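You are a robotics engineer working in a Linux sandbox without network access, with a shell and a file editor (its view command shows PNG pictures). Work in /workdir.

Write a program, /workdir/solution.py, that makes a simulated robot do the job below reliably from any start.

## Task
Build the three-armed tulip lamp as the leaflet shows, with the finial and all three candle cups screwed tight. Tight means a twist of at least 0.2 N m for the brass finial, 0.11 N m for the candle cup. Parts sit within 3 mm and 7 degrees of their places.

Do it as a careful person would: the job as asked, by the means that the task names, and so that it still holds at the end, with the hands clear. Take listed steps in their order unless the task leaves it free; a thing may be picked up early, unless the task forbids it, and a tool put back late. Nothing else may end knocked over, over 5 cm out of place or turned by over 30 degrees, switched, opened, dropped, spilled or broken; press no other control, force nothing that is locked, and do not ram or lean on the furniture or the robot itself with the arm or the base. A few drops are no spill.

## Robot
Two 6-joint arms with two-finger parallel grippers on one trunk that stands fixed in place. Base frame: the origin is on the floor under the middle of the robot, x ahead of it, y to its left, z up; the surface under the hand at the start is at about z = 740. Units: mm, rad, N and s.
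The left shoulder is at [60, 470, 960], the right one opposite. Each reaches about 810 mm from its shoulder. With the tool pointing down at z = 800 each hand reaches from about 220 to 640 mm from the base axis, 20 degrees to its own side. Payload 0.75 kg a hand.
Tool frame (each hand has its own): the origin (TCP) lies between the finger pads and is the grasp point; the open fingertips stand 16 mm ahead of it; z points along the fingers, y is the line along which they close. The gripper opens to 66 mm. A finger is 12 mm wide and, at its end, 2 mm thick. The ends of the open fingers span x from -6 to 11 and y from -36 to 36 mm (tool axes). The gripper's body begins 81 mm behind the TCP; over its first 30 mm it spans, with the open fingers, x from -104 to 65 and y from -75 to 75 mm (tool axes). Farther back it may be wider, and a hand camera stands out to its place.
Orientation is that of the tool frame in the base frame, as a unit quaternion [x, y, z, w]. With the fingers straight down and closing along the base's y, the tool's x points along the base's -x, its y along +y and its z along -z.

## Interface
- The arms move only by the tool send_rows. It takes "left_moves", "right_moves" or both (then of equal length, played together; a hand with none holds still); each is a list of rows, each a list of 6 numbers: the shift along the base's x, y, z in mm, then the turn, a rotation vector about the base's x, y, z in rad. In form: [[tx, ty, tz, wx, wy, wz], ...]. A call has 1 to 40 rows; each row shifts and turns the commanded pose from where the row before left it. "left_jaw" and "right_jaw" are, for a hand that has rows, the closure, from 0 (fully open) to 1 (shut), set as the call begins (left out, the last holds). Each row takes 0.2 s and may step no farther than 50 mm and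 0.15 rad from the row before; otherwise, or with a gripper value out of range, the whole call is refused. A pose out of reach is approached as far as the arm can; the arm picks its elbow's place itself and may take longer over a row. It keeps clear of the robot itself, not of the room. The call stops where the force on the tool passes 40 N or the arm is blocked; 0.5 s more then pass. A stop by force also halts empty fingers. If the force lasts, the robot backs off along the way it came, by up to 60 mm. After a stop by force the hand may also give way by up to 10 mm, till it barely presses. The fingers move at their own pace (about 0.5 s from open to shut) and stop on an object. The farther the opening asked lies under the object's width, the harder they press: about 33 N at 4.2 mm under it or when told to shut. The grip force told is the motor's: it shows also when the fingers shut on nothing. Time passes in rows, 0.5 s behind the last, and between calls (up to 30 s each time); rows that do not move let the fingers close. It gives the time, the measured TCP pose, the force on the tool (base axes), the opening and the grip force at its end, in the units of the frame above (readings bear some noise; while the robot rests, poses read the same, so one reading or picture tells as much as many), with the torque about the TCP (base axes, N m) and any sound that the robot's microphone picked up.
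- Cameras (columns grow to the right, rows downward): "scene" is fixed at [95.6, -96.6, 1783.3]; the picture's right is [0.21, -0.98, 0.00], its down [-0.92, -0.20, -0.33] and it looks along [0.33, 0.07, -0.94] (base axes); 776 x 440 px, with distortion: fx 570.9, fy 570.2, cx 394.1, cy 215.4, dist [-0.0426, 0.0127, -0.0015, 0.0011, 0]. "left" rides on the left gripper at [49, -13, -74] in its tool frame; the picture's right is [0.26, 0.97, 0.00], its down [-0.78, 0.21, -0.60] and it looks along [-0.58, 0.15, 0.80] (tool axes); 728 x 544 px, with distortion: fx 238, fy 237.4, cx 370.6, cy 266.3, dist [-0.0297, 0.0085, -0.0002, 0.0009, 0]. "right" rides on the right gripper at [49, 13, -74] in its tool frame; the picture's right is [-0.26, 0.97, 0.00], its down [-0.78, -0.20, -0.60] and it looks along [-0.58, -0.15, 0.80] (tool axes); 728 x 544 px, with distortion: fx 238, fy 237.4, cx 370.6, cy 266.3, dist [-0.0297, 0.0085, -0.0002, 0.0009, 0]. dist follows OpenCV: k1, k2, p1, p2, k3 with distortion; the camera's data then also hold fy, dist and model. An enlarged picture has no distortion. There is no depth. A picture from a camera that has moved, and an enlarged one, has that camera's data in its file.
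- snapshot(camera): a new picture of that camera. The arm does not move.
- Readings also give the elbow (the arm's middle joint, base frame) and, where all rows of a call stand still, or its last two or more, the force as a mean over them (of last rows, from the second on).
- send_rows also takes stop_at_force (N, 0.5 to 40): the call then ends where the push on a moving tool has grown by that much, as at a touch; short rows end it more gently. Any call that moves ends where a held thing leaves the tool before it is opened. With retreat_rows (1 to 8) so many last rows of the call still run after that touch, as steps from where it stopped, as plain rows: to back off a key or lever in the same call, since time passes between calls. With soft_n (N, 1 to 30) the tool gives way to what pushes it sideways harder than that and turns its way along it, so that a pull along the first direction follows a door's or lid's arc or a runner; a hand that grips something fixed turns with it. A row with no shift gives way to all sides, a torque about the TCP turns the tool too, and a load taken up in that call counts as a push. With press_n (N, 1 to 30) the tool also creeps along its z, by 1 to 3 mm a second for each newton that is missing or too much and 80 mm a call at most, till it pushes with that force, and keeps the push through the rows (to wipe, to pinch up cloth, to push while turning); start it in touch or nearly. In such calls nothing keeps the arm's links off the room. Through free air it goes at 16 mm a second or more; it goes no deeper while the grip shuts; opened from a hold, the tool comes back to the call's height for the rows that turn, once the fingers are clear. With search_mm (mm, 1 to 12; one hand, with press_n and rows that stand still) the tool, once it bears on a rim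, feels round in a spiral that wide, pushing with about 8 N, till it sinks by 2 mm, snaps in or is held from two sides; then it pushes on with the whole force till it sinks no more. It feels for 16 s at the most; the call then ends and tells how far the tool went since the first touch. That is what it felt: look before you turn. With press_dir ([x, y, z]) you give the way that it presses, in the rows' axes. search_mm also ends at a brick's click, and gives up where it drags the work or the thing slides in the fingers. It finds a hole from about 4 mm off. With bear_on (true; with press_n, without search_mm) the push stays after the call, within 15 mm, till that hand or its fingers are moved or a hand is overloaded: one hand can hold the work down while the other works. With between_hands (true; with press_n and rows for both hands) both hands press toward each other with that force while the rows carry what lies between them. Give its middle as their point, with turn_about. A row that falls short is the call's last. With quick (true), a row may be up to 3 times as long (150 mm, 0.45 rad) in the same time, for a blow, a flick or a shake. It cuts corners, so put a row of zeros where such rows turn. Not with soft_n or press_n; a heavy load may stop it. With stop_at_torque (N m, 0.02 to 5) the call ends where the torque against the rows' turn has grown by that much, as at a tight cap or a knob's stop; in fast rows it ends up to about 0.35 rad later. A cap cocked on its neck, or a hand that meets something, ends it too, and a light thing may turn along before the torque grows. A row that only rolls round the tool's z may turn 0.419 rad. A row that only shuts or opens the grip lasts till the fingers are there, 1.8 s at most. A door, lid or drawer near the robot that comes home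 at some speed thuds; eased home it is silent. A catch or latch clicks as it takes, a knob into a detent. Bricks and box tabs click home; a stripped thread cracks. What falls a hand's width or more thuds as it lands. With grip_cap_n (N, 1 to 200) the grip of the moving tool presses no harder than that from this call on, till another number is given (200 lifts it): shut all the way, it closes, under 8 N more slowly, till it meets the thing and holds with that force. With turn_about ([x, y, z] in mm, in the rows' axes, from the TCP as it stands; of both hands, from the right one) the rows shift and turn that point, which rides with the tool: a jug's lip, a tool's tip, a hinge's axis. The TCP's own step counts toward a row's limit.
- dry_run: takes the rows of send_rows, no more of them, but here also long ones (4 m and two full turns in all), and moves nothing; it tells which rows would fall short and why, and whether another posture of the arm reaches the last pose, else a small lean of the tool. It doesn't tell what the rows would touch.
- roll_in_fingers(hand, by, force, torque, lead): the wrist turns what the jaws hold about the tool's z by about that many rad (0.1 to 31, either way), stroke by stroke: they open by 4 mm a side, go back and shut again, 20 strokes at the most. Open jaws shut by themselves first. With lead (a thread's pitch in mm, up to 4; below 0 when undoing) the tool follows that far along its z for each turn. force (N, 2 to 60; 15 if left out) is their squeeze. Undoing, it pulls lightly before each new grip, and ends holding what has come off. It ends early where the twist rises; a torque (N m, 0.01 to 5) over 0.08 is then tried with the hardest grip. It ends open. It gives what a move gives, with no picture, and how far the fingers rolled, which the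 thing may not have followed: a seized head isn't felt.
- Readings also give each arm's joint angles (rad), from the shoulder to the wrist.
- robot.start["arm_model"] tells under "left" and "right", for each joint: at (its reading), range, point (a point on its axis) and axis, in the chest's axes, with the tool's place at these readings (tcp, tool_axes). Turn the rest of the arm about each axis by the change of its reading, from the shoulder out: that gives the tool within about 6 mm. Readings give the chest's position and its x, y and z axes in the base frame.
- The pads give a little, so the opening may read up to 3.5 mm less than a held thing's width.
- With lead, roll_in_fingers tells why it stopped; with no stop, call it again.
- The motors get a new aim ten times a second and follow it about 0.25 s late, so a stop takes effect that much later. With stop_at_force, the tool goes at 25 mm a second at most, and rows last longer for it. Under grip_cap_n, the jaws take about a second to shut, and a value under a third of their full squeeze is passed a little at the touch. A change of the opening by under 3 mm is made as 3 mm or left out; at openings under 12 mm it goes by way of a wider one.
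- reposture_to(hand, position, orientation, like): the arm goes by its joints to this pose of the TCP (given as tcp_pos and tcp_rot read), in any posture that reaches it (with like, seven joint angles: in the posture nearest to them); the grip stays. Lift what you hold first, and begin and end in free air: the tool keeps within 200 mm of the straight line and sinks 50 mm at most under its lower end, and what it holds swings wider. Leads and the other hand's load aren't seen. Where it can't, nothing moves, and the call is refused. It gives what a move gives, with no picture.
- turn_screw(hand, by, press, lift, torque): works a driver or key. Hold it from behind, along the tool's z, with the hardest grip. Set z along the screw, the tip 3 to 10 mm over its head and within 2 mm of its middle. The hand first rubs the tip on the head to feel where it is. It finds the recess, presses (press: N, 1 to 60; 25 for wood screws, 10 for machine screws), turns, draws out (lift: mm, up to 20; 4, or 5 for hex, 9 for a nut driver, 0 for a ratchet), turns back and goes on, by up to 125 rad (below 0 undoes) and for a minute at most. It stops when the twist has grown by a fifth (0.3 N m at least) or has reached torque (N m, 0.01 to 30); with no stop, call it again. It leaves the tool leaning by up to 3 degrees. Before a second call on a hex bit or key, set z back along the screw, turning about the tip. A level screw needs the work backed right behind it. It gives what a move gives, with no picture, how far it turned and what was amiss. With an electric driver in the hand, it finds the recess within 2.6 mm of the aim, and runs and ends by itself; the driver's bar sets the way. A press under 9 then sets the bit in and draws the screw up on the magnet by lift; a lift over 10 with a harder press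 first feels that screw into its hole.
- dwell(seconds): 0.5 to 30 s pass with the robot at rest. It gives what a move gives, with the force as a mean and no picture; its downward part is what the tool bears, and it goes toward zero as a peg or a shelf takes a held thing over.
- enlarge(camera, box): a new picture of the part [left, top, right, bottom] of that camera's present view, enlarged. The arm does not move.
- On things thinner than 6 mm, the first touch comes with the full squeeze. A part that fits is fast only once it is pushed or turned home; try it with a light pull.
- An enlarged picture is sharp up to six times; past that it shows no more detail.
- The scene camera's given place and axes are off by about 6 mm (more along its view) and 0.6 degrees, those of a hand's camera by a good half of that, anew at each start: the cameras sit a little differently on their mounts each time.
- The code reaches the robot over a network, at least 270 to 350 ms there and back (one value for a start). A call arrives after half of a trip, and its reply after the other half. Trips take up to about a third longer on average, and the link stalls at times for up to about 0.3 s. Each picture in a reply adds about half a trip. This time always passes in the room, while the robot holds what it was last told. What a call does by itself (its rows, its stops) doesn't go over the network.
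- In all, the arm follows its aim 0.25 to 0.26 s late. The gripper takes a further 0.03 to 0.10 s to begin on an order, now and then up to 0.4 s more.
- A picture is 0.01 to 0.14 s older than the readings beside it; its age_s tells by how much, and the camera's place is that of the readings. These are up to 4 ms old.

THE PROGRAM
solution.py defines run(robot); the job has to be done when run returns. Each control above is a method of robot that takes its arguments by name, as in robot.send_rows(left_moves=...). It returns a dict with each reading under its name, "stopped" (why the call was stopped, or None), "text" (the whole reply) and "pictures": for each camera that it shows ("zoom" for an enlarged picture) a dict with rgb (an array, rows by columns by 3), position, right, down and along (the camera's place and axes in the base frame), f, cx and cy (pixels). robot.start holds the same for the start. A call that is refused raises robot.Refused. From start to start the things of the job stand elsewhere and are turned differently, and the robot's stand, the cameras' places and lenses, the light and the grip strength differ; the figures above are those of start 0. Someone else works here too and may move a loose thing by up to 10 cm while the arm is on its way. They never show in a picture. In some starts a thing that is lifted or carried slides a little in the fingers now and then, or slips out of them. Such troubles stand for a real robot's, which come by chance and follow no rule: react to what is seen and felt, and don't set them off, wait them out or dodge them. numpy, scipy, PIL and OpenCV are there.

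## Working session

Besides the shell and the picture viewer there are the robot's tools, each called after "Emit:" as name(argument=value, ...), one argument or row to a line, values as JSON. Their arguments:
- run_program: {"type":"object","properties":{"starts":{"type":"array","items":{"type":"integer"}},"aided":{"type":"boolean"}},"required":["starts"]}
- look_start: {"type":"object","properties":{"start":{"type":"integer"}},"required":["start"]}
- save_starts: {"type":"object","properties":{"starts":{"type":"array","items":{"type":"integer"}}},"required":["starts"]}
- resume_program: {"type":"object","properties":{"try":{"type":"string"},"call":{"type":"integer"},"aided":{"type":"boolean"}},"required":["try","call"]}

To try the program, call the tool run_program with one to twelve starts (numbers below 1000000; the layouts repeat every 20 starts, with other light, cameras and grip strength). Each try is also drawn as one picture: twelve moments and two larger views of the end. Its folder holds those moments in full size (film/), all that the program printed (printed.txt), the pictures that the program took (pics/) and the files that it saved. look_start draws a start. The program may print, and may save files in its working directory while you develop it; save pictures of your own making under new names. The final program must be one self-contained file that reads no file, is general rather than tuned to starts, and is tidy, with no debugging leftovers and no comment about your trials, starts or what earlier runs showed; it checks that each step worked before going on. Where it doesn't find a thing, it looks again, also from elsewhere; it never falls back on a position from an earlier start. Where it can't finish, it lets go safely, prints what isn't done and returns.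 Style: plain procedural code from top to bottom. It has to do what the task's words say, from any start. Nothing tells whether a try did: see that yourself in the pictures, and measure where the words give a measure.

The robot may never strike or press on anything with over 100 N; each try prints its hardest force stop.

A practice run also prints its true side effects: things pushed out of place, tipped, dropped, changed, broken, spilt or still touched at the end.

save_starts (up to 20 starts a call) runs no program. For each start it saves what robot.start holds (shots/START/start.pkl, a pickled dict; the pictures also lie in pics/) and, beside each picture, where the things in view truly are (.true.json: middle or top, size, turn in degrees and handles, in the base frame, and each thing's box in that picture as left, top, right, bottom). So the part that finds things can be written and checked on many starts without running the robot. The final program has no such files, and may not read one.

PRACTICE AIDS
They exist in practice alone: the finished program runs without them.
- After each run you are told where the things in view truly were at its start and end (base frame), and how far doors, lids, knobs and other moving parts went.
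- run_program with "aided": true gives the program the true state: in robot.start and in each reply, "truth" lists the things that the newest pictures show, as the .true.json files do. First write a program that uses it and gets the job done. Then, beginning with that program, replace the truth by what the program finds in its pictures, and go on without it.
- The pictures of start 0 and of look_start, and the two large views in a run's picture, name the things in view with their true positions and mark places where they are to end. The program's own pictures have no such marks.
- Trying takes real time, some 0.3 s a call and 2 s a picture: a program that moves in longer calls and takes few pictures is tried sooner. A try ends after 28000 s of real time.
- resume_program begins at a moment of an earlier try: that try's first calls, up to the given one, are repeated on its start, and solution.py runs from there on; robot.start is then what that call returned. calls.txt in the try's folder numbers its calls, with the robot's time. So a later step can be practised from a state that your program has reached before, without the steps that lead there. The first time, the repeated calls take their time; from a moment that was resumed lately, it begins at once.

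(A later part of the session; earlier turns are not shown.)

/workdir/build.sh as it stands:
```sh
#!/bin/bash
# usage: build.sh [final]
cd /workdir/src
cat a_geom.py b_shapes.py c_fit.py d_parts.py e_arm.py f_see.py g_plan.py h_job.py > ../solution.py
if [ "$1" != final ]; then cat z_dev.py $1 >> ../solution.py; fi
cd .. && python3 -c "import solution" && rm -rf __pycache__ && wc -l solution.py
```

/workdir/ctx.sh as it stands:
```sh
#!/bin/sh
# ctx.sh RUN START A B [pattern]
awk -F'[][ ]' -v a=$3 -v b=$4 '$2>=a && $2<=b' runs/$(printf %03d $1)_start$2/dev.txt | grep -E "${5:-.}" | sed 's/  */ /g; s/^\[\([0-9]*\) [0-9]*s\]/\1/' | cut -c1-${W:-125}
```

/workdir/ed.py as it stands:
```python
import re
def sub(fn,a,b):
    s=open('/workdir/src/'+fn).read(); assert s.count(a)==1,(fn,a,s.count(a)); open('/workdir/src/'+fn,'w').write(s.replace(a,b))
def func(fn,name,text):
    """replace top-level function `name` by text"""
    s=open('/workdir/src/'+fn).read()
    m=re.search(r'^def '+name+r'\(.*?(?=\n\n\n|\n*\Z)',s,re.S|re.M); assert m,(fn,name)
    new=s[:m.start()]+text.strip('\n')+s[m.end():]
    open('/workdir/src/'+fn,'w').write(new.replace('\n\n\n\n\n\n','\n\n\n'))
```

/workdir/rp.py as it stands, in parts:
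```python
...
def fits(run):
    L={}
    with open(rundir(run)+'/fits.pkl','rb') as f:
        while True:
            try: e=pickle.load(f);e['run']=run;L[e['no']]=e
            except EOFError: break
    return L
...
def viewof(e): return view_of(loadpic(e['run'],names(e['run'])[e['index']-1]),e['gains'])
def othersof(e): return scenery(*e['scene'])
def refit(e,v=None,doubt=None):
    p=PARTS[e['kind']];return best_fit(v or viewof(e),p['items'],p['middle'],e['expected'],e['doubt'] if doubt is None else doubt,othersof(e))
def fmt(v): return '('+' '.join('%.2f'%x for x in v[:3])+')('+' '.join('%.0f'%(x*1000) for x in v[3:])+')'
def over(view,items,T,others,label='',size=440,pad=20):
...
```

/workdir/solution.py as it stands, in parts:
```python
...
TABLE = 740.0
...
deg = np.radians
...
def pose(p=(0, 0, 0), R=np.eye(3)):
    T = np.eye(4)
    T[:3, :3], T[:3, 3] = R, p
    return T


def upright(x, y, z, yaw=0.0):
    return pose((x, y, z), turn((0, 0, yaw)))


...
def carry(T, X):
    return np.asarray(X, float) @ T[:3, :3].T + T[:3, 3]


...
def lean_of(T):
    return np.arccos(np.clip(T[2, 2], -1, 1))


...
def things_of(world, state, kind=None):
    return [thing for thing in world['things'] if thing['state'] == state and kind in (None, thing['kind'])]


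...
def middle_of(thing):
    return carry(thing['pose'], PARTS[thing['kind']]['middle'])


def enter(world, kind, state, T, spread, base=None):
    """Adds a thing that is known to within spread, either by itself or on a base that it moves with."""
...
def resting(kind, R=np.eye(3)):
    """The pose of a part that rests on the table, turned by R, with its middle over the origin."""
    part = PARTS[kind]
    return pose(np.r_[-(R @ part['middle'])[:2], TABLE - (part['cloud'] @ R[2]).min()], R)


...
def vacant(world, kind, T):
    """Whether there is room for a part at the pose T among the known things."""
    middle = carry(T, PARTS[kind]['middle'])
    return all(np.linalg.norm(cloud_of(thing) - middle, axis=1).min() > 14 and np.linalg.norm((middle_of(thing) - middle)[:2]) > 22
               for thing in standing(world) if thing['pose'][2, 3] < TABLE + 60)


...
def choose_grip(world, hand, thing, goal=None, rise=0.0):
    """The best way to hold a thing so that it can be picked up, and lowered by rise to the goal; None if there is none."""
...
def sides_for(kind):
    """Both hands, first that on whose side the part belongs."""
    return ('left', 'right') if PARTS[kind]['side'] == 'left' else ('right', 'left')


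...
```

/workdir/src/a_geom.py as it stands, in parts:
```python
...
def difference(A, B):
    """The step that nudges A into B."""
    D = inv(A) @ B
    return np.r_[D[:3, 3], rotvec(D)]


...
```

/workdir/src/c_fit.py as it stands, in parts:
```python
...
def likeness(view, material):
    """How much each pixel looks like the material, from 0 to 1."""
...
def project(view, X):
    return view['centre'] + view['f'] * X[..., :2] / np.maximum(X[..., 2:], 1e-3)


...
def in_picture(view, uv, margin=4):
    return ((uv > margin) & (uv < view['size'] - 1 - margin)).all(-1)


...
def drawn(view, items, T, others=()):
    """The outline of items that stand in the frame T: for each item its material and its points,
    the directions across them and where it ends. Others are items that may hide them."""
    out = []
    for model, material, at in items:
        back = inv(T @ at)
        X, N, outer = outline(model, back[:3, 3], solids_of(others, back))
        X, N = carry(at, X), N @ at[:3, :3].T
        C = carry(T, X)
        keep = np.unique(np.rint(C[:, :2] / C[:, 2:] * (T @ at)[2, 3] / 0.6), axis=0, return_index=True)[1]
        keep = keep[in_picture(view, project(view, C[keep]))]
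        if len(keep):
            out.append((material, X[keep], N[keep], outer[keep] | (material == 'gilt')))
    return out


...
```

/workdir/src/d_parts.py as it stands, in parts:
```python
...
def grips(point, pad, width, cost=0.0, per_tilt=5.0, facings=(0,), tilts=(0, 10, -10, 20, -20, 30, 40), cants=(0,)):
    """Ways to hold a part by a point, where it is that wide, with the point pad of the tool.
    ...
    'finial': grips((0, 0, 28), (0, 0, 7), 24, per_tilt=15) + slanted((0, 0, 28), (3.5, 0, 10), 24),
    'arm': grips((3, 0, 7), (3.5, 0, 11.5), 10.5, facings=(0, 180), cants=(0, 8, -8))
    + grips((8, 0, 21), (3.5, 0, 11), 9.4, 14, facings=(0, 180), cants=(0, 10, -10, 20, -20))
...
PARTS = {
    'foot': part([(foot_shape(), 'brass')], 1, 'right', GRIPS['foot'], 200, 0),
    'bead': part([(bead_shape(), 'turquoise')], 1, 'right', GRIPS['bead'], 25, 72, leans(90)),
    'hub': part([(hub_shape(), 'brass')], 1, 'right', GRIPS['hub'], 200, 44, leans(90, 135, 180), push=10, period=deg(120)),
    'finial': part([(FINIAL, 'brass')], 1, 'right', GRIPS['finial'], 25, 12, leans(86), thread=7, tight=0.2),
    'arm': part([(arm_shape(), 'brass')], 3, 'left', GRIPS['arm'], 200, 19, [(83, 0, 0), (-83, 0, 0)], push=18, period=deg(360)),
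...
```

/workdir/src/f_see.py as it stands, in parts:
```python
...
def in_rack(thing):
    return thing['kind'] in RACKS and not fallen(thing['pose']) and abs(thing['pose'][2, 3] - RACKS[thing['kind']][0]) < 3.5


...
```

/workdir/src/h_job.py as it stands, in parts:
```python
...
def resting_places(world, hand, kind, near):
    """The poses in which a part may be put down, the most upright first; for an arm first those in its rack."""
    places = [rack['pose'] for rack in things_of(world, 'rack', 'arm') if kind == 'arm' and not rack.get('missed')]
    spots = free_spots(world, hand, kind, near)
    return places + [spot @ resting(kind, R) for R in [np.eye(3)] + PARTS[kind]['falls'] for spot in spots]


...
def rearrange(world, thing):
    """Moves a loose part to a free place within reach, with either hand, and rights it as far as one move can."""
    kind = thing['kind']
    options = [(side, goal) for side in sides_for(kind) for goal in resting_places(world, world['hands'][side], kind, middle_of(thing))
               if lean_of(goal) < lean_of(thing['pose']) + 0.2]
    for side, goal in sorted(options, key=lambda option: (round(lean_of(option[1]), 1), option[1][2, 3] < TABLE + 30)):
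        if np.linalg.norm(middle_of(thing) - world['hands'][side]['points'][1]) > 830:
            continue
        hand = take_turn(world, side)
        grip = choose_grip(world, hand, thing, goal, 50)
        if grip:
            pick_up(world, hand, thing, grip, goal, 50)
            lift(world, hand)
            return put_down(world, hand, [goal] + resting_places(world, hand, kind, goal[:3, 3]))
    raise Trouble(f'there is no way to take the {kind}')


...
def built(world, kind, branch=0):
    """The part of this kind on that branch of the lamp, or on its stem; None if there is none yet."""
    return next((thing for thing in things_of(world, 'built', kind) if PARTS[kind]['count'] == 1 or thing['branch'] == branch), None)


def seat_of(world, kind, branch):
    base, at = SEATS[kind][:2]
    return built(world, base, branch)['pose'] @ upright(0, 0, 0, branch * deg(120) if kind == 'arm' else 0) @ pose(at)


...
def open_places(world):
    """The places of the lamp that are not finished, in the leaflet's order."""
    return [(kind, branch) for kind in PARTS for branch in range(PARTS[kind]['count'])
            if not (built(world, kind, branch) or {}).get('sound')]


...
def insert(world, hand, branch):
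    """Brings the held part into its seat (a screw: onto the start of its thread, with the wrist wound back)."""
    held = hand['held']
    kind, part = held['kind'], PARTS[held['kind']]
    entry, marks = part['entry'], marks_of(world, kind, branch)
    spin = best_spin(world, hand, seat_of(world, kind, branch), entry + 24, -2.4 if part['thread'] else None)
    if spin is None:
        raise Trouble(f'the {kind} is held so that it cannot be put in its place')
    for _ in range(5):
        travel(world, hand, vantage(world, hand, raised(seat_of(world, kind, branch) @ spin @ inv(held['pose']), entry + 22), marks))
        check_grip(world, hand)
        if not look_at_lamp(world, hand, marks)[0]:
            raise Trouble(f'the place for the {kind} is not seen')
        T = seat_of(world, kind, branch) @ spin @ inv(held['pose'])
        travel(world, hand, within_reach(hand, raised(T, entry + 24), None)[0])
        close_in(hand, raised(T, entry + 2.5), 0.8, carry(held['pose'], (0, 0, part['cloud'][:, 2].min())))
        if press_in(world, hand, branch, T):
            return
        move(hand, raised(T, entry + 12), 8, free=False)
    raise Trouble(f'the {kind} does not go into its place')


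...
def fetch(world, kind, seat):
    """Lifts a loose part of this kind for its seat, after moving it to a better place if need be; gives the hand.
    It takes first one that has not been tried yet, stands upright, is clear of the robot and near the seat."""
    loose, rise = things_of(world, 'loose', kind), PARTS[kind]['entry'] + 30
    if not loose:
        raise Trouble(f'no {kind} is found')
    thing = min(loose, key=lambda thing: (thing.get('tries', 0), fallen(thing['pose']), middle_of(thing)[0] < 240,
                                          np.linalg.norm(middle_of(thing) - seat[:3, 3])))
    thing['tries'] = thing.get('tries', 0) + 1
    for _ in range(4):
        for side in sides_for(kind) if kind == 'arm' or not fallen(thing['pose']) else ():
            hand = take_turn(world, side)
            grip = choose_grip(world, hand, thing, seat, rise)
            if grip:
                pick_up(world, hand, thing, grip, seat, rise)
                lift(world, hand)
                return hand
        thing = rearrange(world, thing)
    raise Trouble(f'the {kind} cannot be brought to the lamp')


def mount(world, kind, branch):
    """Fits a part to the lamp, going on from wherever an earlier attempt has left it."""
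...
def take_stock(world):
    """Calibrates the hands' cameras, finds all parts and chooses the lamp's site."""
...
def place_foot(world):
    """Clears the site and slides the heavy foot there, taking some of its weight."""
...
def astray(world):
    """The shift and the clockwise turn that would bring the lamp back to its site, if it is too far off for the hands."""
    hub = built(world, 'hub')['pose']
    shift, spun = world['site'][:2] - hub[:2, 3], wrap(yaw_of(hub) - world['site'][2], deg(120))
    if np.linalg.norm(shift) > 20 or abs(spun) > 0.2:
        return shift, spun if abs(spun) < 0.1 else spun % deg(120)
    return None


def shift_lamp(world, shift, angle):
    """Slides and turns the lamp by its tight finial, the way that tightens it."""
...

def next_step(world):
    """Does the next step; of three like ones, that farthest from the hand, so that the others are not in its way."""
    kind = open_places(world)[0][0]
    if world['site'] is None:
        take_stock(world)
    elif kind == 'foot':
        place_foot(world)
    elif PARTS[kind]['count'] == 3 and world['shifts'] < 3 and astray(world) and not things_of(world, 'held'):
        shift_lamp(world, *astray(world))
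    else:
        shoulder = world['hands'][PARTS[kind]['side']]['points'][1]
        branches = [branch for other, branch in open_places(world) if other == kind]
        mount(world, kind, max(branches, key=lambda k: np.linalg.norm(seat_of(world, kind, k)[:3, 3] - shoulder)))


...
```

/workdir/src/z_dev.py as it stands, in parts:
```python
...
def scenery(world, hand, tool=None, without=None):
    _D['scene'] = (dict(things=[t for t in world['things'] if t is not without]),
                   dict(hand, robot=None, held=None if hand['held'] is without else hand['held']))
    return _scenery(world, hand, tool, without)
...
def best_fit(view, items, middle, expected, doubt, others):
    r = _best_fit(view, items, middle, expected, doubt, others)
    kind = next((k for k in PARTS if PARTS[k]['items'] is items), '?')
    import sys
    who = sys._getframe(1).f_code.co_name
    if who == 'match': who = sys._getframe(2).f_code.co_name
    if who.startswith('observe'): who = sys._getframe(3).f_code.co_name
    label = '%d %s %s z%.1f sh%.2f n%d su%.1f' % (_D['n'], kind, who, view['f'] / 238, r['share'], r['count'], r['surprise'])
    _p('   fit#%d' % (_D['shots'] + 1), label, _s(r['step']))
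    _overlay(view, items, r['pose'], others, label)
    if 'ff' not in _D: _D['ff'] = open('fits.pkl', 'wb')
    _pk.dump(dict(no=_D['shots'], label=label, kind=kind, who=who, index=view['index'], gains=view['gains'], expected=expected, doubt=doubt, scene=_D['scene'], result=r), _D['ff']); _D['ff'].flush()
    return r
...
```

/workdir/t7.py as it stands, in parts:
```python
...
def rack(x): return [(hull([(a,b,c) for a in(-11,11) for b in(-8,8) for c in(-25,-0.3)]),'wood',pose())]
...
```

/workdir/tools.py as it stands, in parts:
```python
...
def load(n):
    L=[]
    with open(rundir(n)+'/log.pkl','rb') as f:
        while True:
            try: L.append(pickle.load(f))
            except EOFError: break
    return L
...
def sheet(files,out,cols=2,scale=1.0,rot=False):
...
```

```bash
cd /workdir && python3 - <<'E'
from ed import *
sub('d_parts.py',"grips((3, 0, 7), (3.5, 0, 11.5), 10.5, facings=(0, 180), cants=(0, 8, -8))","grips((3, 0, 7), (3.5, 0, 11.5), 10.5, facings=(0, 180))")
sub('c_fit.py','''        C = carry(T, X)
        keep = np.unique(np.rint(C[:, :2] / C[:, 2:] * (T @ at)[2, 3] / 0.6), axis=0, return_index=True)[1]
        keep = keep[in_picture(view, project(view, C[keep]))]
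        if len(keep):
            out''','''        C = carry(T, X)
        keep = np.flatnonzero(in_picture(view, project(view, C)))
        if len(keep):
            spaced = np.rint(C[keep, :2] / C[keep, 2:] * np.median(C[keep, 2]) / 0.6)
            keep = keep[np.unique(spaced, axis=0, return_index=True)[1]]
            out''')
sub('h_job.py',"entry + 24, -2.4 if","entry + 21, -2.4 if")
sub('h_job.py',"PARTS[kind]['entry'] + 30","PARTS[kind]['entry'] + 25")
sub('h_job.py',"spun if abs(spun) < 0.1 else spun % deg(120)","0.0 if abs(spun) < 0.1 else spun % deg(120)")
sub('h_job.py',"""if kind == 'arm' and not rack.get('missed')]""","""
              if kind == 'arm' and not rack.get('missed') and vacant(world, kind, rack['pose'])]""")
sub('h_job.py',"things_of(world, 'rack', 'arm') \n","things_of(world, 'rack', 'arm')\n")
func('h_job.py','next_step','''def next_step(world):
    """Does the next step; of three like ones, that farthest from the hand, so that the others are not in its way."""
    kind, holding = open_places(world)[0][0], things_of(world, 'held')
    if world['site'] is None:
        take_stock(world)
    elif kind == 'foot':
        place_foot(world)
    elif kind in ('arm', 'pan', 'cup', 'candle') and world['shifts'] < 3 and astray(world) and not holding:
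        shift_lamp(world, *astray(world))
    else:
        shoulder = world['hands'][PARTS[kind]['side']]['points'][1]
        branches = [branch for other, branch in open_places(world) if other == kind and not (holding and built(world, kind, branch))]
        mount(world, kind, max(branches, key=lambda k: np.linalg.norm(seat_of(world, kind, k)[:3, 3] - shoulder)))
''')
E
./build.sh; cat rp.py | head -40; cat > t20.py <<'E'
# offline: grips for all parts on saved survey states
import sys,glob,pickle,time,numpy as np
import solution as S
from solution import *
S.permitted=lambda h,T:True
S.set_jaw=lambda *a:None
S._p=lambda *a:None
def state(run,st,tag):
    f=sorted(glob.glob('runs/%03d_start%d/state_*%s*.pkl'%(run,st,tag)))[-1]
    w=pickle.load(open(f,'rb'))
    for t in w.pop('emptied',[]): enter(w,t['kind'],'rack',t['pose'],np.ones(6)*.01)
    w.setdefault('shifts',0)
    return w
if __name__=='__main__':
    w=state(21,7,'done_arm')
    for kind in PARTS:
        for R in PARTS[kind]['falls']:
            res=[];t0=time.process_time()
            for xy in ((430,-330),(380,150)):
              for yaw in deg([0,60,120,180,240,300]):
                keep=w['things'];w['things']=[t for t in keep if t['state']!='loose']
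                th=dict(kind=kind,state='loose',pose=upright(*xy,0,yaw)@resting(kind,R))
                w['things'].append(th)
                out='-'
                opts=[(side,g) for side in sides_for(kind) for g in resting_places(w,w['hands'][side],kind,middle_of(th)) if lean_of(g)<lean_of(th['pose'])+.2]
                for side,g in sorted(opts,key=lambda o:(round(lean_of(o[1]),1),o[1][2,3]<TABLE+30)):
                    if np.linalg.norm(middle_of(th)-w['hands'][side]['points'][1])>830: continue
                    gr=choose_grip(w,w['hands'][side],th,g,50)
                    if gr: out='%s%.0f/%.0f'%(side[0],np.degrees(lean_of(g)),180-np.degrees(lean_of(th['pose']@gr['pose'])));break
                res.append(out);w['things']=keep
            print(kind,'%.0f'%np.degrees(lean_of(pose(R=R))),' '.join(res),'cpu %.0f'%((time.process_time()-t0)/12),flush=True)
E
timeout 560 python3 t20.py
```

```text
2159 solution.py
# offline replay of fits
from tools import *
from dev import loadpic
import sys,functools
exec(''.join(open('/workdir/src/'+n+'.py').read() for n in ('a_geom','b_shapes','c_fit','d_parts','e_arm','f_see','g_plan','h_job')))
@functools.lru_cache(None)
def fits(run):
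    L={}
    with open(rundir(run)+'/fits.pkl','rb') as f:
        while True:
            try: e=pickle.load(f);e['run']=run;L[e['no']]=e
            except EOFError: break
    return L
@functools.lru_cache(None)
def names(run): return sorted([os.path.basename(f)[:-4] for f in pics(run) if not os.path.basename(f).startswith('000_')],key=lambda n:int(n.split('_')[0]))
def viewof(e): return view_of(loadpic(e['run'],names(e['run'])[e['index']-1]),e['gains'])
def othersof(e): return scenery(*e['scene'])
def refit(e,v=None,doubt=None):
    p=PARTS[e['kind']];return best_fit(v or viewof(e),p['items'],p['middle'],e['expected'],e['doubt'] if doubt is None else doubt,othersof(e))
def fmt(v): return '('+' '.join('%.2f'%x for x in v[:3])+')('+' '.join('%.0f'%(x*1000) for x in v[3:])+')'
def over(view,items,T,others,label='',size=440,pad=20):
    im=np.clip(view['image'][...,::-1],0,255).astype(np.uint8)
    d=drawn(view,items,T,others)
    if not d: return cv2.resize(im,(size,size*3//4))
    uv=np.vstack([project(view,carry(T,X)) for _,X,_,_ in d])
    lo=np.maximum(uv.min(0)-pad,0).astype(int);hi=np.minimum(uv.max(0)+pad,view['size']).astype(int)
    k=size/(hi-lo).max();im=cv2.resize(im[lo[1]:hi[1],lo[0]:hi[0]],None,fx=k,fy=k,interpolation=cv2.INTER_CUBIC)
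    for m,X,N,outer in d:
        uv=project(view,carry(T,X));o,s=edges_across(view,m,uv,unit((N@T[:3,:3].T)[:,:2]),outer,3)
        for p,g in zip(uv,(s*np.exp(-0.5*(o/1.2)**2)).max(1)):
            cv2.circle(im,tuple(int(x) for x in np.rint(((p-lo+0.5)*k-0.5)*16)),15,(255,0,0) if g>0.2 else (0,0,255),-1,cv2.LINE_AA,4)
    out=np.zeros((size,size,3),np.uint8);im=im[::-1,::-1][:size,:size];out[:im.shape[0],:im.shape[1]]=im
    cv2.putText(out,label,(2,13),0,0.45,(0,255,255),1);return out
def showfits(run,nos,out='v/a.png',cols=5,scale=0.9):
    fs=[glob.glob(rundir(run)+'/fits/%04d_*'%n) for n in nos]
    sheet([cv2.imread(f[0]) for f in fs if f],out,cols,scale)
bead 90 r0/52 r0/52 r0/50 r0/40 r0/52 r0/40 l0/35 l90/15 l0/35 l0/45 l0/55 l90/15 cpu 3
hub 90 r0/50 r0/50 r0/50 r0/50 r0/50 r0/50 l0/55 r0/45 l0/40 l0/50 l0/50 l0/50 cpu 1
hub 135 r90/5 r90/10 r90/5 r90/15 r90/0 r90/0 - - l135/10 l135/10 l90/60 - cpu 2
hub 180 r90/45 r90/50 r90/45 r90/50 r90/45 r90/50 l135/55 r90/35 l135/55 r90/35 l135/55 r90/35 cpu 3
finial 86 r0/36 r0/46 r0/46 r0/36 r0/36 r0/46 l86/18 - - l0/30 - - cpu 4
arm 83 r83/8 r83/8 r83/8 r83/8 r83/8 r83/8 - - - - - - cpu 5
arm 83 r0/33 r0/33 r83/7 r0/33 r0/33 r0/33 - - - - - - cpu 5
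pan 80 r0/42 r0/42 r0/60 r0/40 r0/40 r0/60 l0/40 l0/40 l0/42 l0/40 l0/60 l0/61 cpu 1
pan 180 r80/50 r80/50 r80/50 r80/50 r80/50 r80/50 l80/40 l80/40 l80/40 l80/40 l80/40 l80/40 cpu 6
cup 58 r0/48 r0/48 r0/48 r0/48 r0/48 r0/48 l0/38 - l0/38 l0/38 l0/58 - cpu 3
cup 104 r0/44 r0/39 r0/39 r0/39 r0/39 r0/39 l104/15 - l104/33 l0/44 l0/44 - cpu 4
```

```bash
cd /workdir && python3 - <<'E'
from ed import *
sub('h_job.py',"""    return places + [spot @ resting(kind, R) for R in [np.eye(3)] + PARTS[kind]['falls'] for spot in spots]""",
"""    return places + [spot @ resting(kind, R) for R in [np.eye(3)] * (kind != 'arm') + PARTS[kind]['falls'] for spot in spots]""")
sub('h_job.py',"key=lambda option: (round(lean_of(option[1]), 1), option[1][2, 3] < TABLE + 30))","key=lambda option: round(lean_of(option[1]), 1))")
E
cat > t21.py <<'E'
from rp import *
import collections
R=collections.defaultdict(list)
for run in ((21,12),(21,7)):
    F=fits(run)
    for no,e in F.items():
        if e['who'] in('confirm',) : continue
        if e['kind']!='candle' and no%4: continue
        r=refit(e)
        R[e['kind'],e['who']].append((e['result']['share'],r['share'],np.linalg.norm(difference(e['result']['pose'],r['pose'])[:3]),no))
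for k in sorted(R):
    a=np.array(R[k]);print(k,len(a),'old %.2f/%.2f new %.2f/%.2f'%(a[:,0].min(),np.median(a[:,0]),a[:,1].min(),np.median(a[:,1])),'dmax %.1f #%d'%(a[:,2].max(),a[a[:,2].argmax(),3]))
E
timeout 550 python3 t21.py
```

```text
('arm', 'check_grip') 17 old 0.57/0.73 new 0.55/0.72 dmax 0.2 #284
('arm', 'look_at_lamp') 27 old 0.26/0.53 new 0.25/0.54 dmax 0.4 #412
('arm', 'reach_for') 2 old 0.73/0.75 new 0.74/0.75 dmax 0.1 #360
('arm', 'review') 15 old 0.58/0.74 new 0.56/0.72 dmax 1.1 #32
('bead', 'check_grip') 6 old 0.44/0.58 new 0.45/0.58 dmax 0.6 #144
('bead', 'look_at_lamp') 2 old 0.50/0.51 new 0.54/0.54 dmax 0.5 #156
('bead', 'review') 1 old 0.69/0.69 new 0.68/0.68 dmax 0.0 #136
('candle', 'check_grip') 64 old 0.30/0.63 new 0.16/0.56 dmax 34.3 #602
('candle', 'leave_standing') 1 old 0.31/0.31 new 0.20/0.20 dmax 4.7 #607
('candle', 'look_at_lamp') 16 old 0.00/0.81 new 0.00/0.79 dmax 0.3 #929
('candle', 'reach_for') 6 old 0.79/0.85 new 0.60/0.62 dmax 1.5 #886
('candle', 'review') 73 old 0.46/0.79 new 0.34/0.63 dmax 36.7 #131
('cup', 'check_grip') 12 old 0.39/0.74 new 0.39/0.75 dmax 0.1 #532
('cup', 'look_at_lamp') 30 old 0.00/0.62 new 0.00/0.62 dmax 1.2 #548
('cup', 'reach_for') 1 old 0.84/0.84 new 0.84/0.84 dmax 0.0 #544
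('cup', 'review') 27 old 0.26/0.67 new 0.27/0.66 dmax 27.1 #932
('finial', 'check_grip') 3 old 0.37/0.42 new 0.37/0.44 dmax 0.4 #200
('finial', 'look_at_lamp') 11 old 0.40/0.49 new 0.41/0.49 dmax 0.2 #236
('finial', 'reach_for') 1 old 0.48/0.48 new 0.48/0.48 dmax 0.1 #196
('finial', 'review') 6 old 0.17/0.66 new 0.18/0.66 dmax 0.6 #324
('foot', 'check_grip') 2 old 0.63/0.65 new 0.63/0.65 dmax 0.0 #132
('foot', 'find_lamp') 3 old 0.63/0.63 new 0.63/0.63 dmax 0.1 #976
('foot', 'look_at_lamp') 9 old 0.44/0.55 new 0.48/0.55 dmax 0.1 #180
('foot', 'reach_for') 1 old 0.67/0.67 new 0.67/0.67 dmax 0.3 #132
('foot', 'review') 2 old 0.66/0.68 new 0.65/0.67 dmax 0.2 #128
('hub', 'check_grip') 2 old 0.56/0.57 new 0.55/0.56 dmax 0.2 #172
('hub', 'find_lamp') 2 old 0.62/0.63 new 0.62/0.63 dmax 0.0 #1152
('hub', 'look_at_lamp') 27 old 0.26/0.46 new 0.28/0.46 dmax 0.7 #372
('hub', 'reach_for') 2 old 0.60/0.62 new 0.61/0.62 dmax 0.2 #168
('hub', 'review') 2 old 0.61/0.62 new 0.59/0.62 dmax 0.9 #316
('pan', 'check_grip') 15 old 0.74/0.81 new 0.74/0.82 dmax 0.0 #424
('pan', 'look_at_lamp') 26 old 0.57/0.74 new 0.56/0.72 dmax 0.0 #556
('pan', 'reach_for') 2 old 0.79/0.81 new 0.79/0.80 dmax 0.0 #400
('pan', 'review') 24 old 0.40/0.79 new 0.41/0.78 dmax 0.8 #56
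('shade', 'check_grip') 6 old 0.40/0.47 new 0.40/0.48 dmax 0.1 #696
('shade', 'look_at_lamp') 2 old 0.45/0.47 new 0.45/0.47 dmax 0.0 #708
('shade', 'reach_for') 1 old 0.60/0.60 new 0.60/0.60 dmax 0.0 #668
('shade', 'review') 20 old 0.46/0.61 new 0.47/0.61 dmax 0.3 #644
```

```bash
cd /workdir && cat > t22.py <<'E'
from rp import *
ims=[]
for run,no in (((21,12),599),((21,12),602),((21,12),598),((21,12),131),((21,7),131),((21,12),886),((21,7),886),((21,12),607)):
    e=fits(run).get(no)
    if e is None or e['kind']!='candle': continue
    v=viewof(e);r=refit(e,v)
    ims.append(over(v,PARTS['candle']['items'],r['pose'],othersof(e),'%d %s old %.2f new %.2f'%(no,e['who'],e['result']['share'],r['share']),380))
    print(no,fmt(r['step']),r['surprise'],r['count'])
e=fits((21,12))[599];v=viewof(e)
ims.append(cv2.resize(np.repeat((likeness(v,'wax')*255).astype(np.uint8)[::-1,::-1,None],3,2),(380,284)))
sheet(ims,'v/a.png',4)
E
python3 t22.py
```

```text
599 (0.05 1.29 -0.01)(26 6 -10) 1.8818703748166532 214
602 (2.17 1.14 16.52)(51 -147 17) 2.9708077865876783 211
598 (-0.36 -0.00 0.44)(-2 2 -0) 0.46147858375007755 223
131 (27.97 29.37 -20.02)(119 -64 -12) 3.5858810533704197 224
886 (1.06 -1.14 -0.20)(-11 -15 0) 2.3322389375985884 141
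607 (1.59 4.65 -0.33)(-9 -4 0) 1.6614826022131952 177
```

View /workdir/v/a.png

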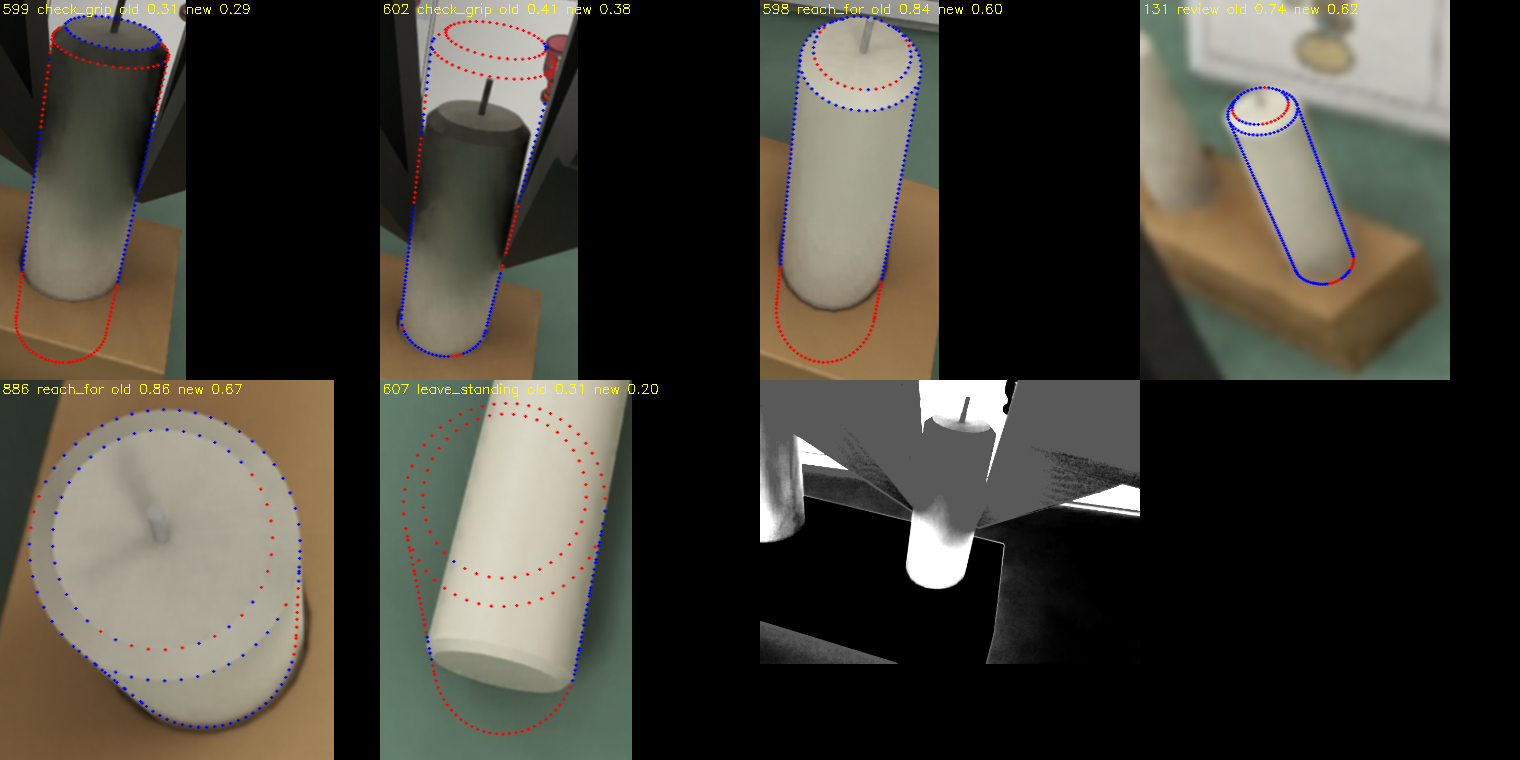

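```bash
cd /workdir && python3 - <<'E'
from ed import *
sub('z_dev.py',"dict(things=[t for t in world['things'] if t is not without])","dict(things=[t if t is not without else dict(t, state='rack') for t in world['things'] if t is not without or t['state'] == 'loose' and in_rack(t)])")
E
./build.sh
```

```text
2159 solution.py
```

Emit:
run_program(
  starts=[1,2,4,8,9,12],
  aided=true,
)

```text
start 1: the program ran to its end; ended at 2904 s after 1380 calls; force stops 0; side effects: none; picture: runs/022_start1/film.png
truly, at the start (base frame, mm): lamp foot middle [412.0, -101.0, 806.0], turned -109.0 degrees; turquoise bead middle [232.0, -290.0, 754.0], turned -123.0 degrees; lamp hub middle [266.0, -444.0, 756.0], turned -103.0 degrees; lamp arm middle [260.0, 115.0, 782.0], turned -90.0 degrees; drip pan middle [550.0, 7.0, 746.0], turned -88.0 degrees; short candle middle [530.0, 190.0, 780.0], turned -90.0 degrees; tulip shade middle [395.0, -268.0, 790.0], turned -59.0 degrees; lamp arm middle [315.0, 115.0, 782.0], turned -90.0 degrees; drip pan middle [469.0, 116.0, 746.0], turned -64.0 degrees; short candle middle [530.0, 130.0, 780.0], turned -90.0 degrees; tulip shade middle [639.0, -406.0, 790.0], turned -52.0 degrees; lamp arm middle [370.0, 115.0, 782.0], turned -90.0 degrees; drip pan middle [433.0, 253.0, 746.0], turned -118.0 degrees; short candle middle [530.0, 70.0, 780.0], turned -90.0 degrees; tulip shade middle [475.0, -534.0, 790.0], turned -79.0 degrees; brass finial middle [306.0, -558.0, 764.0], turned -114.0 degrees
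truly, at the end (base frame, mm): lamp foot middle [263.0, -33.0, 806.0], turned -100.0 degrees; turquoise bead middle [263.0, -32.0, 814.0], turned 127.0 degrees; lamp hub middle [259.0, -28.0, 844.0], turned 40.0 degrees; lamp arm middle [242.0, -88.0, 854.0], turned -110.0 degrees; drip pan middle [356.0, -17.0, 874.0], turned -80.0 degrees; short candle middle [201.0, 42.0, 922.0], turned -81.0 degrees; tulip shade middle [359.0, -16.0, 937.0], turned -67.0 degrees; lamp arm middle [321.0, -23.0, 854.0], turned 10.0 degrees; drip pan middle [229.0, -122.0, 874.0], turned -160.0 degrees; short candle middle [358.0, -17.0, 922.0], turned -97.0 degrees; tulip shade middle [201.0, 42.0, 937.0], turned 14.0 degrees; lamp arm middle [225.0, 13.0, 854.0], turned 130.0 degrees; drip pan middle [201.0, 40.0, 874.0], turned -21.0 degrees; short candle middle [229.0, -123.0, 922.0], turned -174.0 degrees; tulip shade middle [229.0, -123.0, 937.0], turned -7.0 degrees; brass finial middle [263.0, -33.0, 884.0], turned 67.0 degrees
missing {} t 179.7 calls 78 cpu 58
missing {} t 2903.5 calls 1380 cpu 231
The lamp is built.

start 2: the program ran to its end; ended at 2600 s after 1247 calls; force stops 1, the hardest at 40 N; side effects: none; picture: runs/022_start2/film.png
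truly, at the start (base frame, mm): lamp foot middle [405.0, -134.0, 806.0], turned -118.0 degrees; turquoise bead middle [230.0, -205.0, 754.0], turned -97.0 degrees; lamp hub middle [309.0, -391.0, 756.0], turned -101.0 degrees; lamp arm middle [260.0, 165.0, 782.0], turned -90.0 degrees; drip pan middle [364.0, 25.0, 746.0], turned -56.0 degrees; short candle middle [530.0, 240.0, 780.0], turned -90.0 degrees; tulip shade middle [552.0, -152.0, 790.0], turned -81.0 degrees; lamp arm middle [315.0, 165.0, 782.0], turned -90.0 degrees; drip pan middle [439.0, 166.0, 746.0], turned -97.0 degrees; short candle middle [530.0, 180.0, 780.0], turned -90.0 degrees; tulip shade middle [584.0, -309.0, 790.0], turned -71.0 degrees; lamp arm middle [370.0, 165.0, 782.0], turned -90.0 degrees; drip pan middle [361.0, 293.0, 746.0], turned -73.0 degrees; short candle middle [530.0, 120.0, 780.0], turned -90.0 degrees; tulip shade middle [463.0, -369.0, 790.0], turned -96.0 degrees; brass finial middle [284.0, -497.0, 764.0], turned -59.0 degrees
truly, at the end (base frame, mm): lamp foot middle [270.0, -42.0, 806.0], turned -112.0 degrees; turquoise bead middle [270.0, -41.0, 814.0], turned -169.0 degrees; lamp hub middle [269.0, -47.0, 844.0], turned 161.0 degrees; lamp arm middle [251.0, -98.0, 854.0], turned -109.0 degrees; drip pan middle [207.0, 29.0, 874.0], turned -7.0 degrees; short candle middle [530.0, 240.0, 780.0], turned -90.0 degrees; tulip shade middle [552.0, -152.0, 790.0], turned -81.0 degrees; lamp arm middle [328.0, -30.0, 854.0], turned 11.0 degrees; drip pan middle [239.0, -133.0, 874.0], turned -178.0 degrees; short candle middle [530.0, 180.0, 780.0], turned -90.0 degrees; tulip shade middle [584.0, -309.0, 790.0], turned -71.0 degrees; lamp arm middle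 [231.0, 3.0, 854.0], turned 131.0 degrees; drip pan middle [364.0, -24.0, 874.0], turned 164.0 degrees; short candle middle [530.0, 120.0, 780.0], turned -90.0 degrees; tulip shade middle [463.0, -369.0, 790.0], turned -96.0 degrees; brass finial middle [270.0, -42.0, 884.0], turned 129.0 degrees
missing {} t 152.1 calls 72 cpu 41
the pan has slipped out of the fingers; looking again
the cup has slipped out of the fingers; looking again
the fingers have not closed on the cup; looking again
the fingers have not closed on the cup; looking again
the fingers have not closed on the cup; looking again
the fingers have not closed on the cup; looking again
the fingers have not closed on the cup; looking again
the fingers have not closed on the cup; looking again
missing {} t 2600.2 calls 1247 cpu 267
Not done: cup, candle, candle, candle, shade, shade, shade

start 4: the program ran to its end; ended at 2895 s after 1425 calls; force stops 0; side effects: none; picture: runs/022_start4/film.png
truly, at the start (base frame, mm): lamp foot middle [393.0, -78.0, 806.0], turned -67.0 degrees; turquoise bead middle [235.0, -187.0, 754.0], turned -51.0 degrees; lamp hub middle [288.0, -400.0, 756.0], turned -88.0 degrees; lamp arm middle [260.0, 165.0, 782.0], turned -90.0 degrees; drip pan middle [329.0, 63.0, 746.0], turned -119.0 degrees; short candle middle [530.0, 240.0, 780.0], turned -90.0 degrees; tulip shade middle [538.0, -231.0, 790.0], turned -101.0 degrees; lamp arm middle [315.0, 165.0, 782.0], turned -90.0 degrees; drip pan middle [448.0, 87.0, 746.0], turned -116.0 degrees; short candle middle [530.0, 180.0, 780.0], turned -90.0 degrees; tulip shade middle [493.0, -323.0, 790.0], turned -95.0 degrees; lamp arm middle [370.0, 165.0, 782.0], turned -90.0 degrees;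 drip pan middle [344.0, 304.0, 746.0], turned -81.0 degrees; short candle middle [530.0, 120.0, 780.0], turned -90.0 degrees; tulip shade middle [627.0, -404.0, 790.0], turned -105.0 degrees; brass finial middle [260.0, -513.0, 764.0], turned -82.0 degrees
truly, at the end (base frame, mm): lamp foot middle [273.0, -40.0, 806.0], turned -71.0 degrees; turquoise bead middle [273.0, -39.0, 814.0], turned -135.0 degrees; lamp hub middle [279.0, -39.0, 844.0], turned -80.0 degrees; lamp arm middle [252.0, -96.0, 854.0], turned -111.0 degrees; drip pan middle [213.0, 34.0, 874.0], turned 85.0 degrees; short candle middle [212.0, 34.0, 922.0], turned -96.0 degrees; tulip shade middle [369.0, -25.0, 937.0], turned -78.0 degrees; lamp arm middle [332.0, -30.0, 854.0], turned 10.0 degrees; drip pan middle [240.0, -129.0, 874.0], turned 173.0 degrees; short candle middle [368.0, -24.0, 922.0], turned -141.0 degrees; tulip shade middle [211.0, 34.0, 937.0], turned -39.0 degrees; lamp arm middle [236.0, 6.0, 854.0], turned 130.0 degrees; drip pan middle [367.0, -24.0, 874.0], turned 84.0 degrees; short candle middle [239.0, -131.0, 922.0], turned -155.0 degrees; tulip shade middle [239.0, -130.0, 937.0], turned 175.0 degrees; brass finial middle [273.0, -40.0, 884.0], turned 126.0 degrees
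missing {} t 115.7 calls 49 cpu 29
the cup is no longer where it was; looking again
missing {} t 2895.2 calls 1425 cpu 224
The lamp is built.

start 8: the program ran to its end; ended at 2989 s after 1454 calls; force stops 0; side effects: none; picture: runs/022_start8/film.png
truly, at the start (base frame, mm): lamp foot middle [396.0, -92.0, 806.0], turned -89.0 degrees; turquoise bead middle [228.0, -167.0, 754.0], turned -64.0 degrees; lamp hub middle [251.0, -384.0, 756.0], turned -75.0 degrees; lamp arm middle [210.0, 165.0, 782.0], turned -90.0 degrees; drip pan middle [532.0, -15.0, 746.0], turned -91.0 degrees; short candle middle [480.0, 240.0, 780.0], turned -90.0 degrees; tulip shade middle [561.0, -222.0, 790.0], turned -82.0 degrees; lamp arm middle [265.0, 165.0, 782.0], turned -90.0 degrees; drip pan middle [400.0, 203.0, 746.0], turned -85.0 degrees; short candle middle [480.0, 180.0, 780.0], turned -90.0 degrees; tulip shade middle [511.0, -377.0, 790.0], turned -122.0 degrees; lamp arm middle [320.0, 165.0, 782.0], turned -90.0 degrees; drip pan middle [410.0, 299.0, 746.0], turned -72.0 degrees; short candle middle [480.0, 120.0, 780.0], turned -90.0 degrees; tulip shade middle [459.0, -480.0, 790.0], turned -72.0 degrees; brass finial middle [324.0, -541.0, 764.0], turned -61.0 degrees
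truly, at the end (base frame, mm): lamp foot middle [270.0, -34.0, 806.0], turned -92.0 degrees; turquoise bead middle [270.0, -34.0, 814.0], turned -140.0 degrees; lamp hub middle [276.0, -32.0, 844.0], turned -79.0 degrees; lamp arm middle [232.0, 11.0, 854.0], turned 131.0 degrees; drip pan middle [240.0, -124.0, 874.0], turned -126.0 degrees; short candle middle [207.0, 39.0, 922.0], turned -94.0 degrees; tulip shade middle [239.0, -125.0, 937.0], turned 23.0 degrees; lamp arm middle [251.0, -90.0, 854.0], turned -109.0 degrees; drip pan middle [364.0, -15.0, 874.0], turned -118.0 degrees; short candle middle [366.0, -15.0, 922.0], turned -93.0 degrees; tulip shade middle [365.0, -15.0, 937.0], turned -82.0 degrees; lamp arm middle [329.0, -22.0, 854.0], turned 11.0 degrees; drip pan middle [208.0, 38.0, 874.0], turned -107.0 degrees; short candle middle [239.0, -125.0, 922.0], turned -154.0 degrees; tulip shade middle [206.0, 39.0, 937.0], turned 14.0 degrees; brass finial middle [270.0, -34.0, 884.0], turned 166.0 degrees
missing {} t 167.4 calls 71 cpu 58
the shade is no longer where it was; looking again
missing {} t 2989.0 calls 1454 cpu 252
The lamp is built.

start 9: the program ran to its end; ended at 3285 s after 1654 calls; force stops 0; side effects: none; picture: runs/022_start9/film.png
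truly, at the start (base frame, mm): lamp foot middle [417.0, -79.0, 806.0], turned -87.0 degrees; turquoise bead middle [261.0, -274.0, 754.0], turned -58.0 degrees; lamp hub middle [227.0, -383.0, 756.0], turned -124.0 degrees; lamp arm middle [210.0, 165.0, 782.0], turned -90.0 degrees; drip pan middle [269.0, 45.0, 746.0], turned -113.0 degrees; short candle middle [480.0, 240.0, 780.0], turned -90.0 degrees; tulip shade middle [526.0, -273.0, 790.0], turned -118.0 degrees; lamp arm middle [265.0, 165.0, 782.0], turned -90.0 degrees; drip pan middle [420.0, 163.0, 746.0], turned -92.0 degrees; short candle middle [480.0, 180.0, 780.0], turned -90.0 degrees; tulip shade middle [423.0, -320.0, 790.0], turned -108.0 degrees; lamp arm middle [320.0, 165.0, 782.0], turned -90.0 degrees; drip pan middle [292.0, 314.0, 746.0], turned -84.0 degrees; short candle middle [480.0, 120.0, 780.0], turned -90.0 degrees; tulip shade middle [414.0, -496.0, 790.0], turned -97.0 degrees; brass finial middle [281.0, -461.0, 764.0], turned -105.0 degrees
truly, at the end (base frame, mm): lamp foot middle [267.0, -36.0, 806.0], turned -92.0 degrees; turquoise bead middle [268.0, -36.0, 814.0], turned 31.0 degrees; lamp hub middle [273.0, -34.0, 844.0], turned -74.0 degrees; lamp arm middle [225.0, 6.0, 854.0], turned 136.0 degrees; drip pan middle [359.0, -10.0, 874.0], turned -36.0 degrees; short candle middle [198.0, 32.0, 922.0], turned -88.0 degrees; tulip shade middle [361.0, -9.0, 937.0], turned -73.0 degrees; lamp arm middle [253.0, -93.0, 854.0], turned -104.0 degrees; drip pan middle [245.0, -128.0, 874.0], turned -180.0 degrees; short candle middle [360.0, -9.0, 922.0], turned -150.0 degrees; tulip shade middle [198.0, 33.0, 937.0], turned -19.0 degrees; lamp arm middle [325.0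, -19.0, 854.0], turned 16.0 degrees; drip pan middle [199.0, 31.0, 874.0], turned -120.0 degrees; short candle middle [244.0, -129.0, 922.0], turned -165.0 degrees; tulip shade middle [244.0, -130.0, 937.0], turned -38.0 degrees; brass finial middle [267.0, -36.0, 884.0], turned 130.0 degrees
missing {} t 120.7 calls 51 cpu 34
the arm is held so that it cannot be put in its place; looking again
the arm is held so that it cannot be put in its place; looking again
the arm does not sit in its place; looking again
the arm does not sit in its place; looking again
missing {} t 3284.7 calls 1654 cpu 251
The lamp is built.

start 12: the program ran to its end; ended at 3108 s after 1516 calls; force stops 0; side effects: none; picture: runs/022_start12/film.png
truly, at the start (base frame, mm): lamp foot middle [368.0, -105.0, 806.0], turned -111.0 degrees; turquoise bead middle [256.0, -315.0, 754.0], turned -78.0 degrees; lamp hub middle [258.0, -397.0, 756.0], turned -112.0 degrees; lamp arm middle [210.0, 165.0, 782.0], turned -90.0 degrees; drip pan middle [305.0, 37.0, 746.0], turned -66.0 degrees; short candle middle [480.0, 240.0, 780.0], turned -90.0 degrees; tulip shade middle [561.0, -254.0, 790.0], turned -118.0 degrees; lamp arm middle [265.0, 165.0, 782.0], turned -90.0 degrees; drip pan middle [413.0, 154.0, 746.0], turned -118.0 degrees; short candle middle [480.0, 180.0, 780.0], turned -90.0 degrees; tulip shade middle [498.0, -381.0, 790.0], turned -97.0 degrees; lamp arm middle [320.0, 165.0, 782.0], turned -90.0 degrees; drip pan middle [333.0, 279.0, 746.0], turned -116.0 degrees; short candle middle [480.0, 120.0, 780.0], turned -90.0 degrees; tulip shade middle [484.0, -513.0, 790.0], turned -114.0 degrees; brass finial middle [242.0, -488.0, 764.0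], turned -88.0 degrees
truly, at the end (base frame, mm): lamp foot middle [273.0, -42.0, 806.0], turned -110.0 degrees; turquoise bead middle [273.0, -42.0, 814.0], turned -36.0 degrees; lamp hub middle [278.0, -41.0, 844.0], turned -80.0 degrees; lamp arm middle [235.0, 4.0, 854.0], turned 130.0 degrees; drip pan middle [212.0, 31.0, 874.0], turned 176.0 degrees; short candle middle [211.0, 32.0, 922.0], turned -96.0 degrees; tulip shade middle [369.0, -25.0, 937.0], turned -78.0 degrees; lamp arm middle [253.0, -98.0, 854.0], turned -110.0 degrees; drip pan middle [240.0, -131.0, 874.0], turned 145.0 degrees; short candle middle [368.0, -26.0, 922.0], turned -153.0 degrees; tulip shade middle [211.0, 32.0, 937.0], turned -42.0 degrees; lamp arm middle [331.0, -32.0, 854.0], turned 10.0 degrees; drip pan middle [367.0, -25.0, 874.0], turned 136.0 degrees; short candle middle [240.0, -133.0, 922.0], turned -158.0 degrees; tulip shade middle [240.0, -133.0, 937.0], turned -58.0 degrees; brass finial middle [273.0, -42.0, 884.0], turned 100.0 degrees
missing {} t 111.3 calls 50 cpu 24
the pan is no longer where it was; looking again
the pan has not stayed where it was put; looking again
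missing {} t 3107.7 calls 1516 cpu 281
The lamp is built.
```

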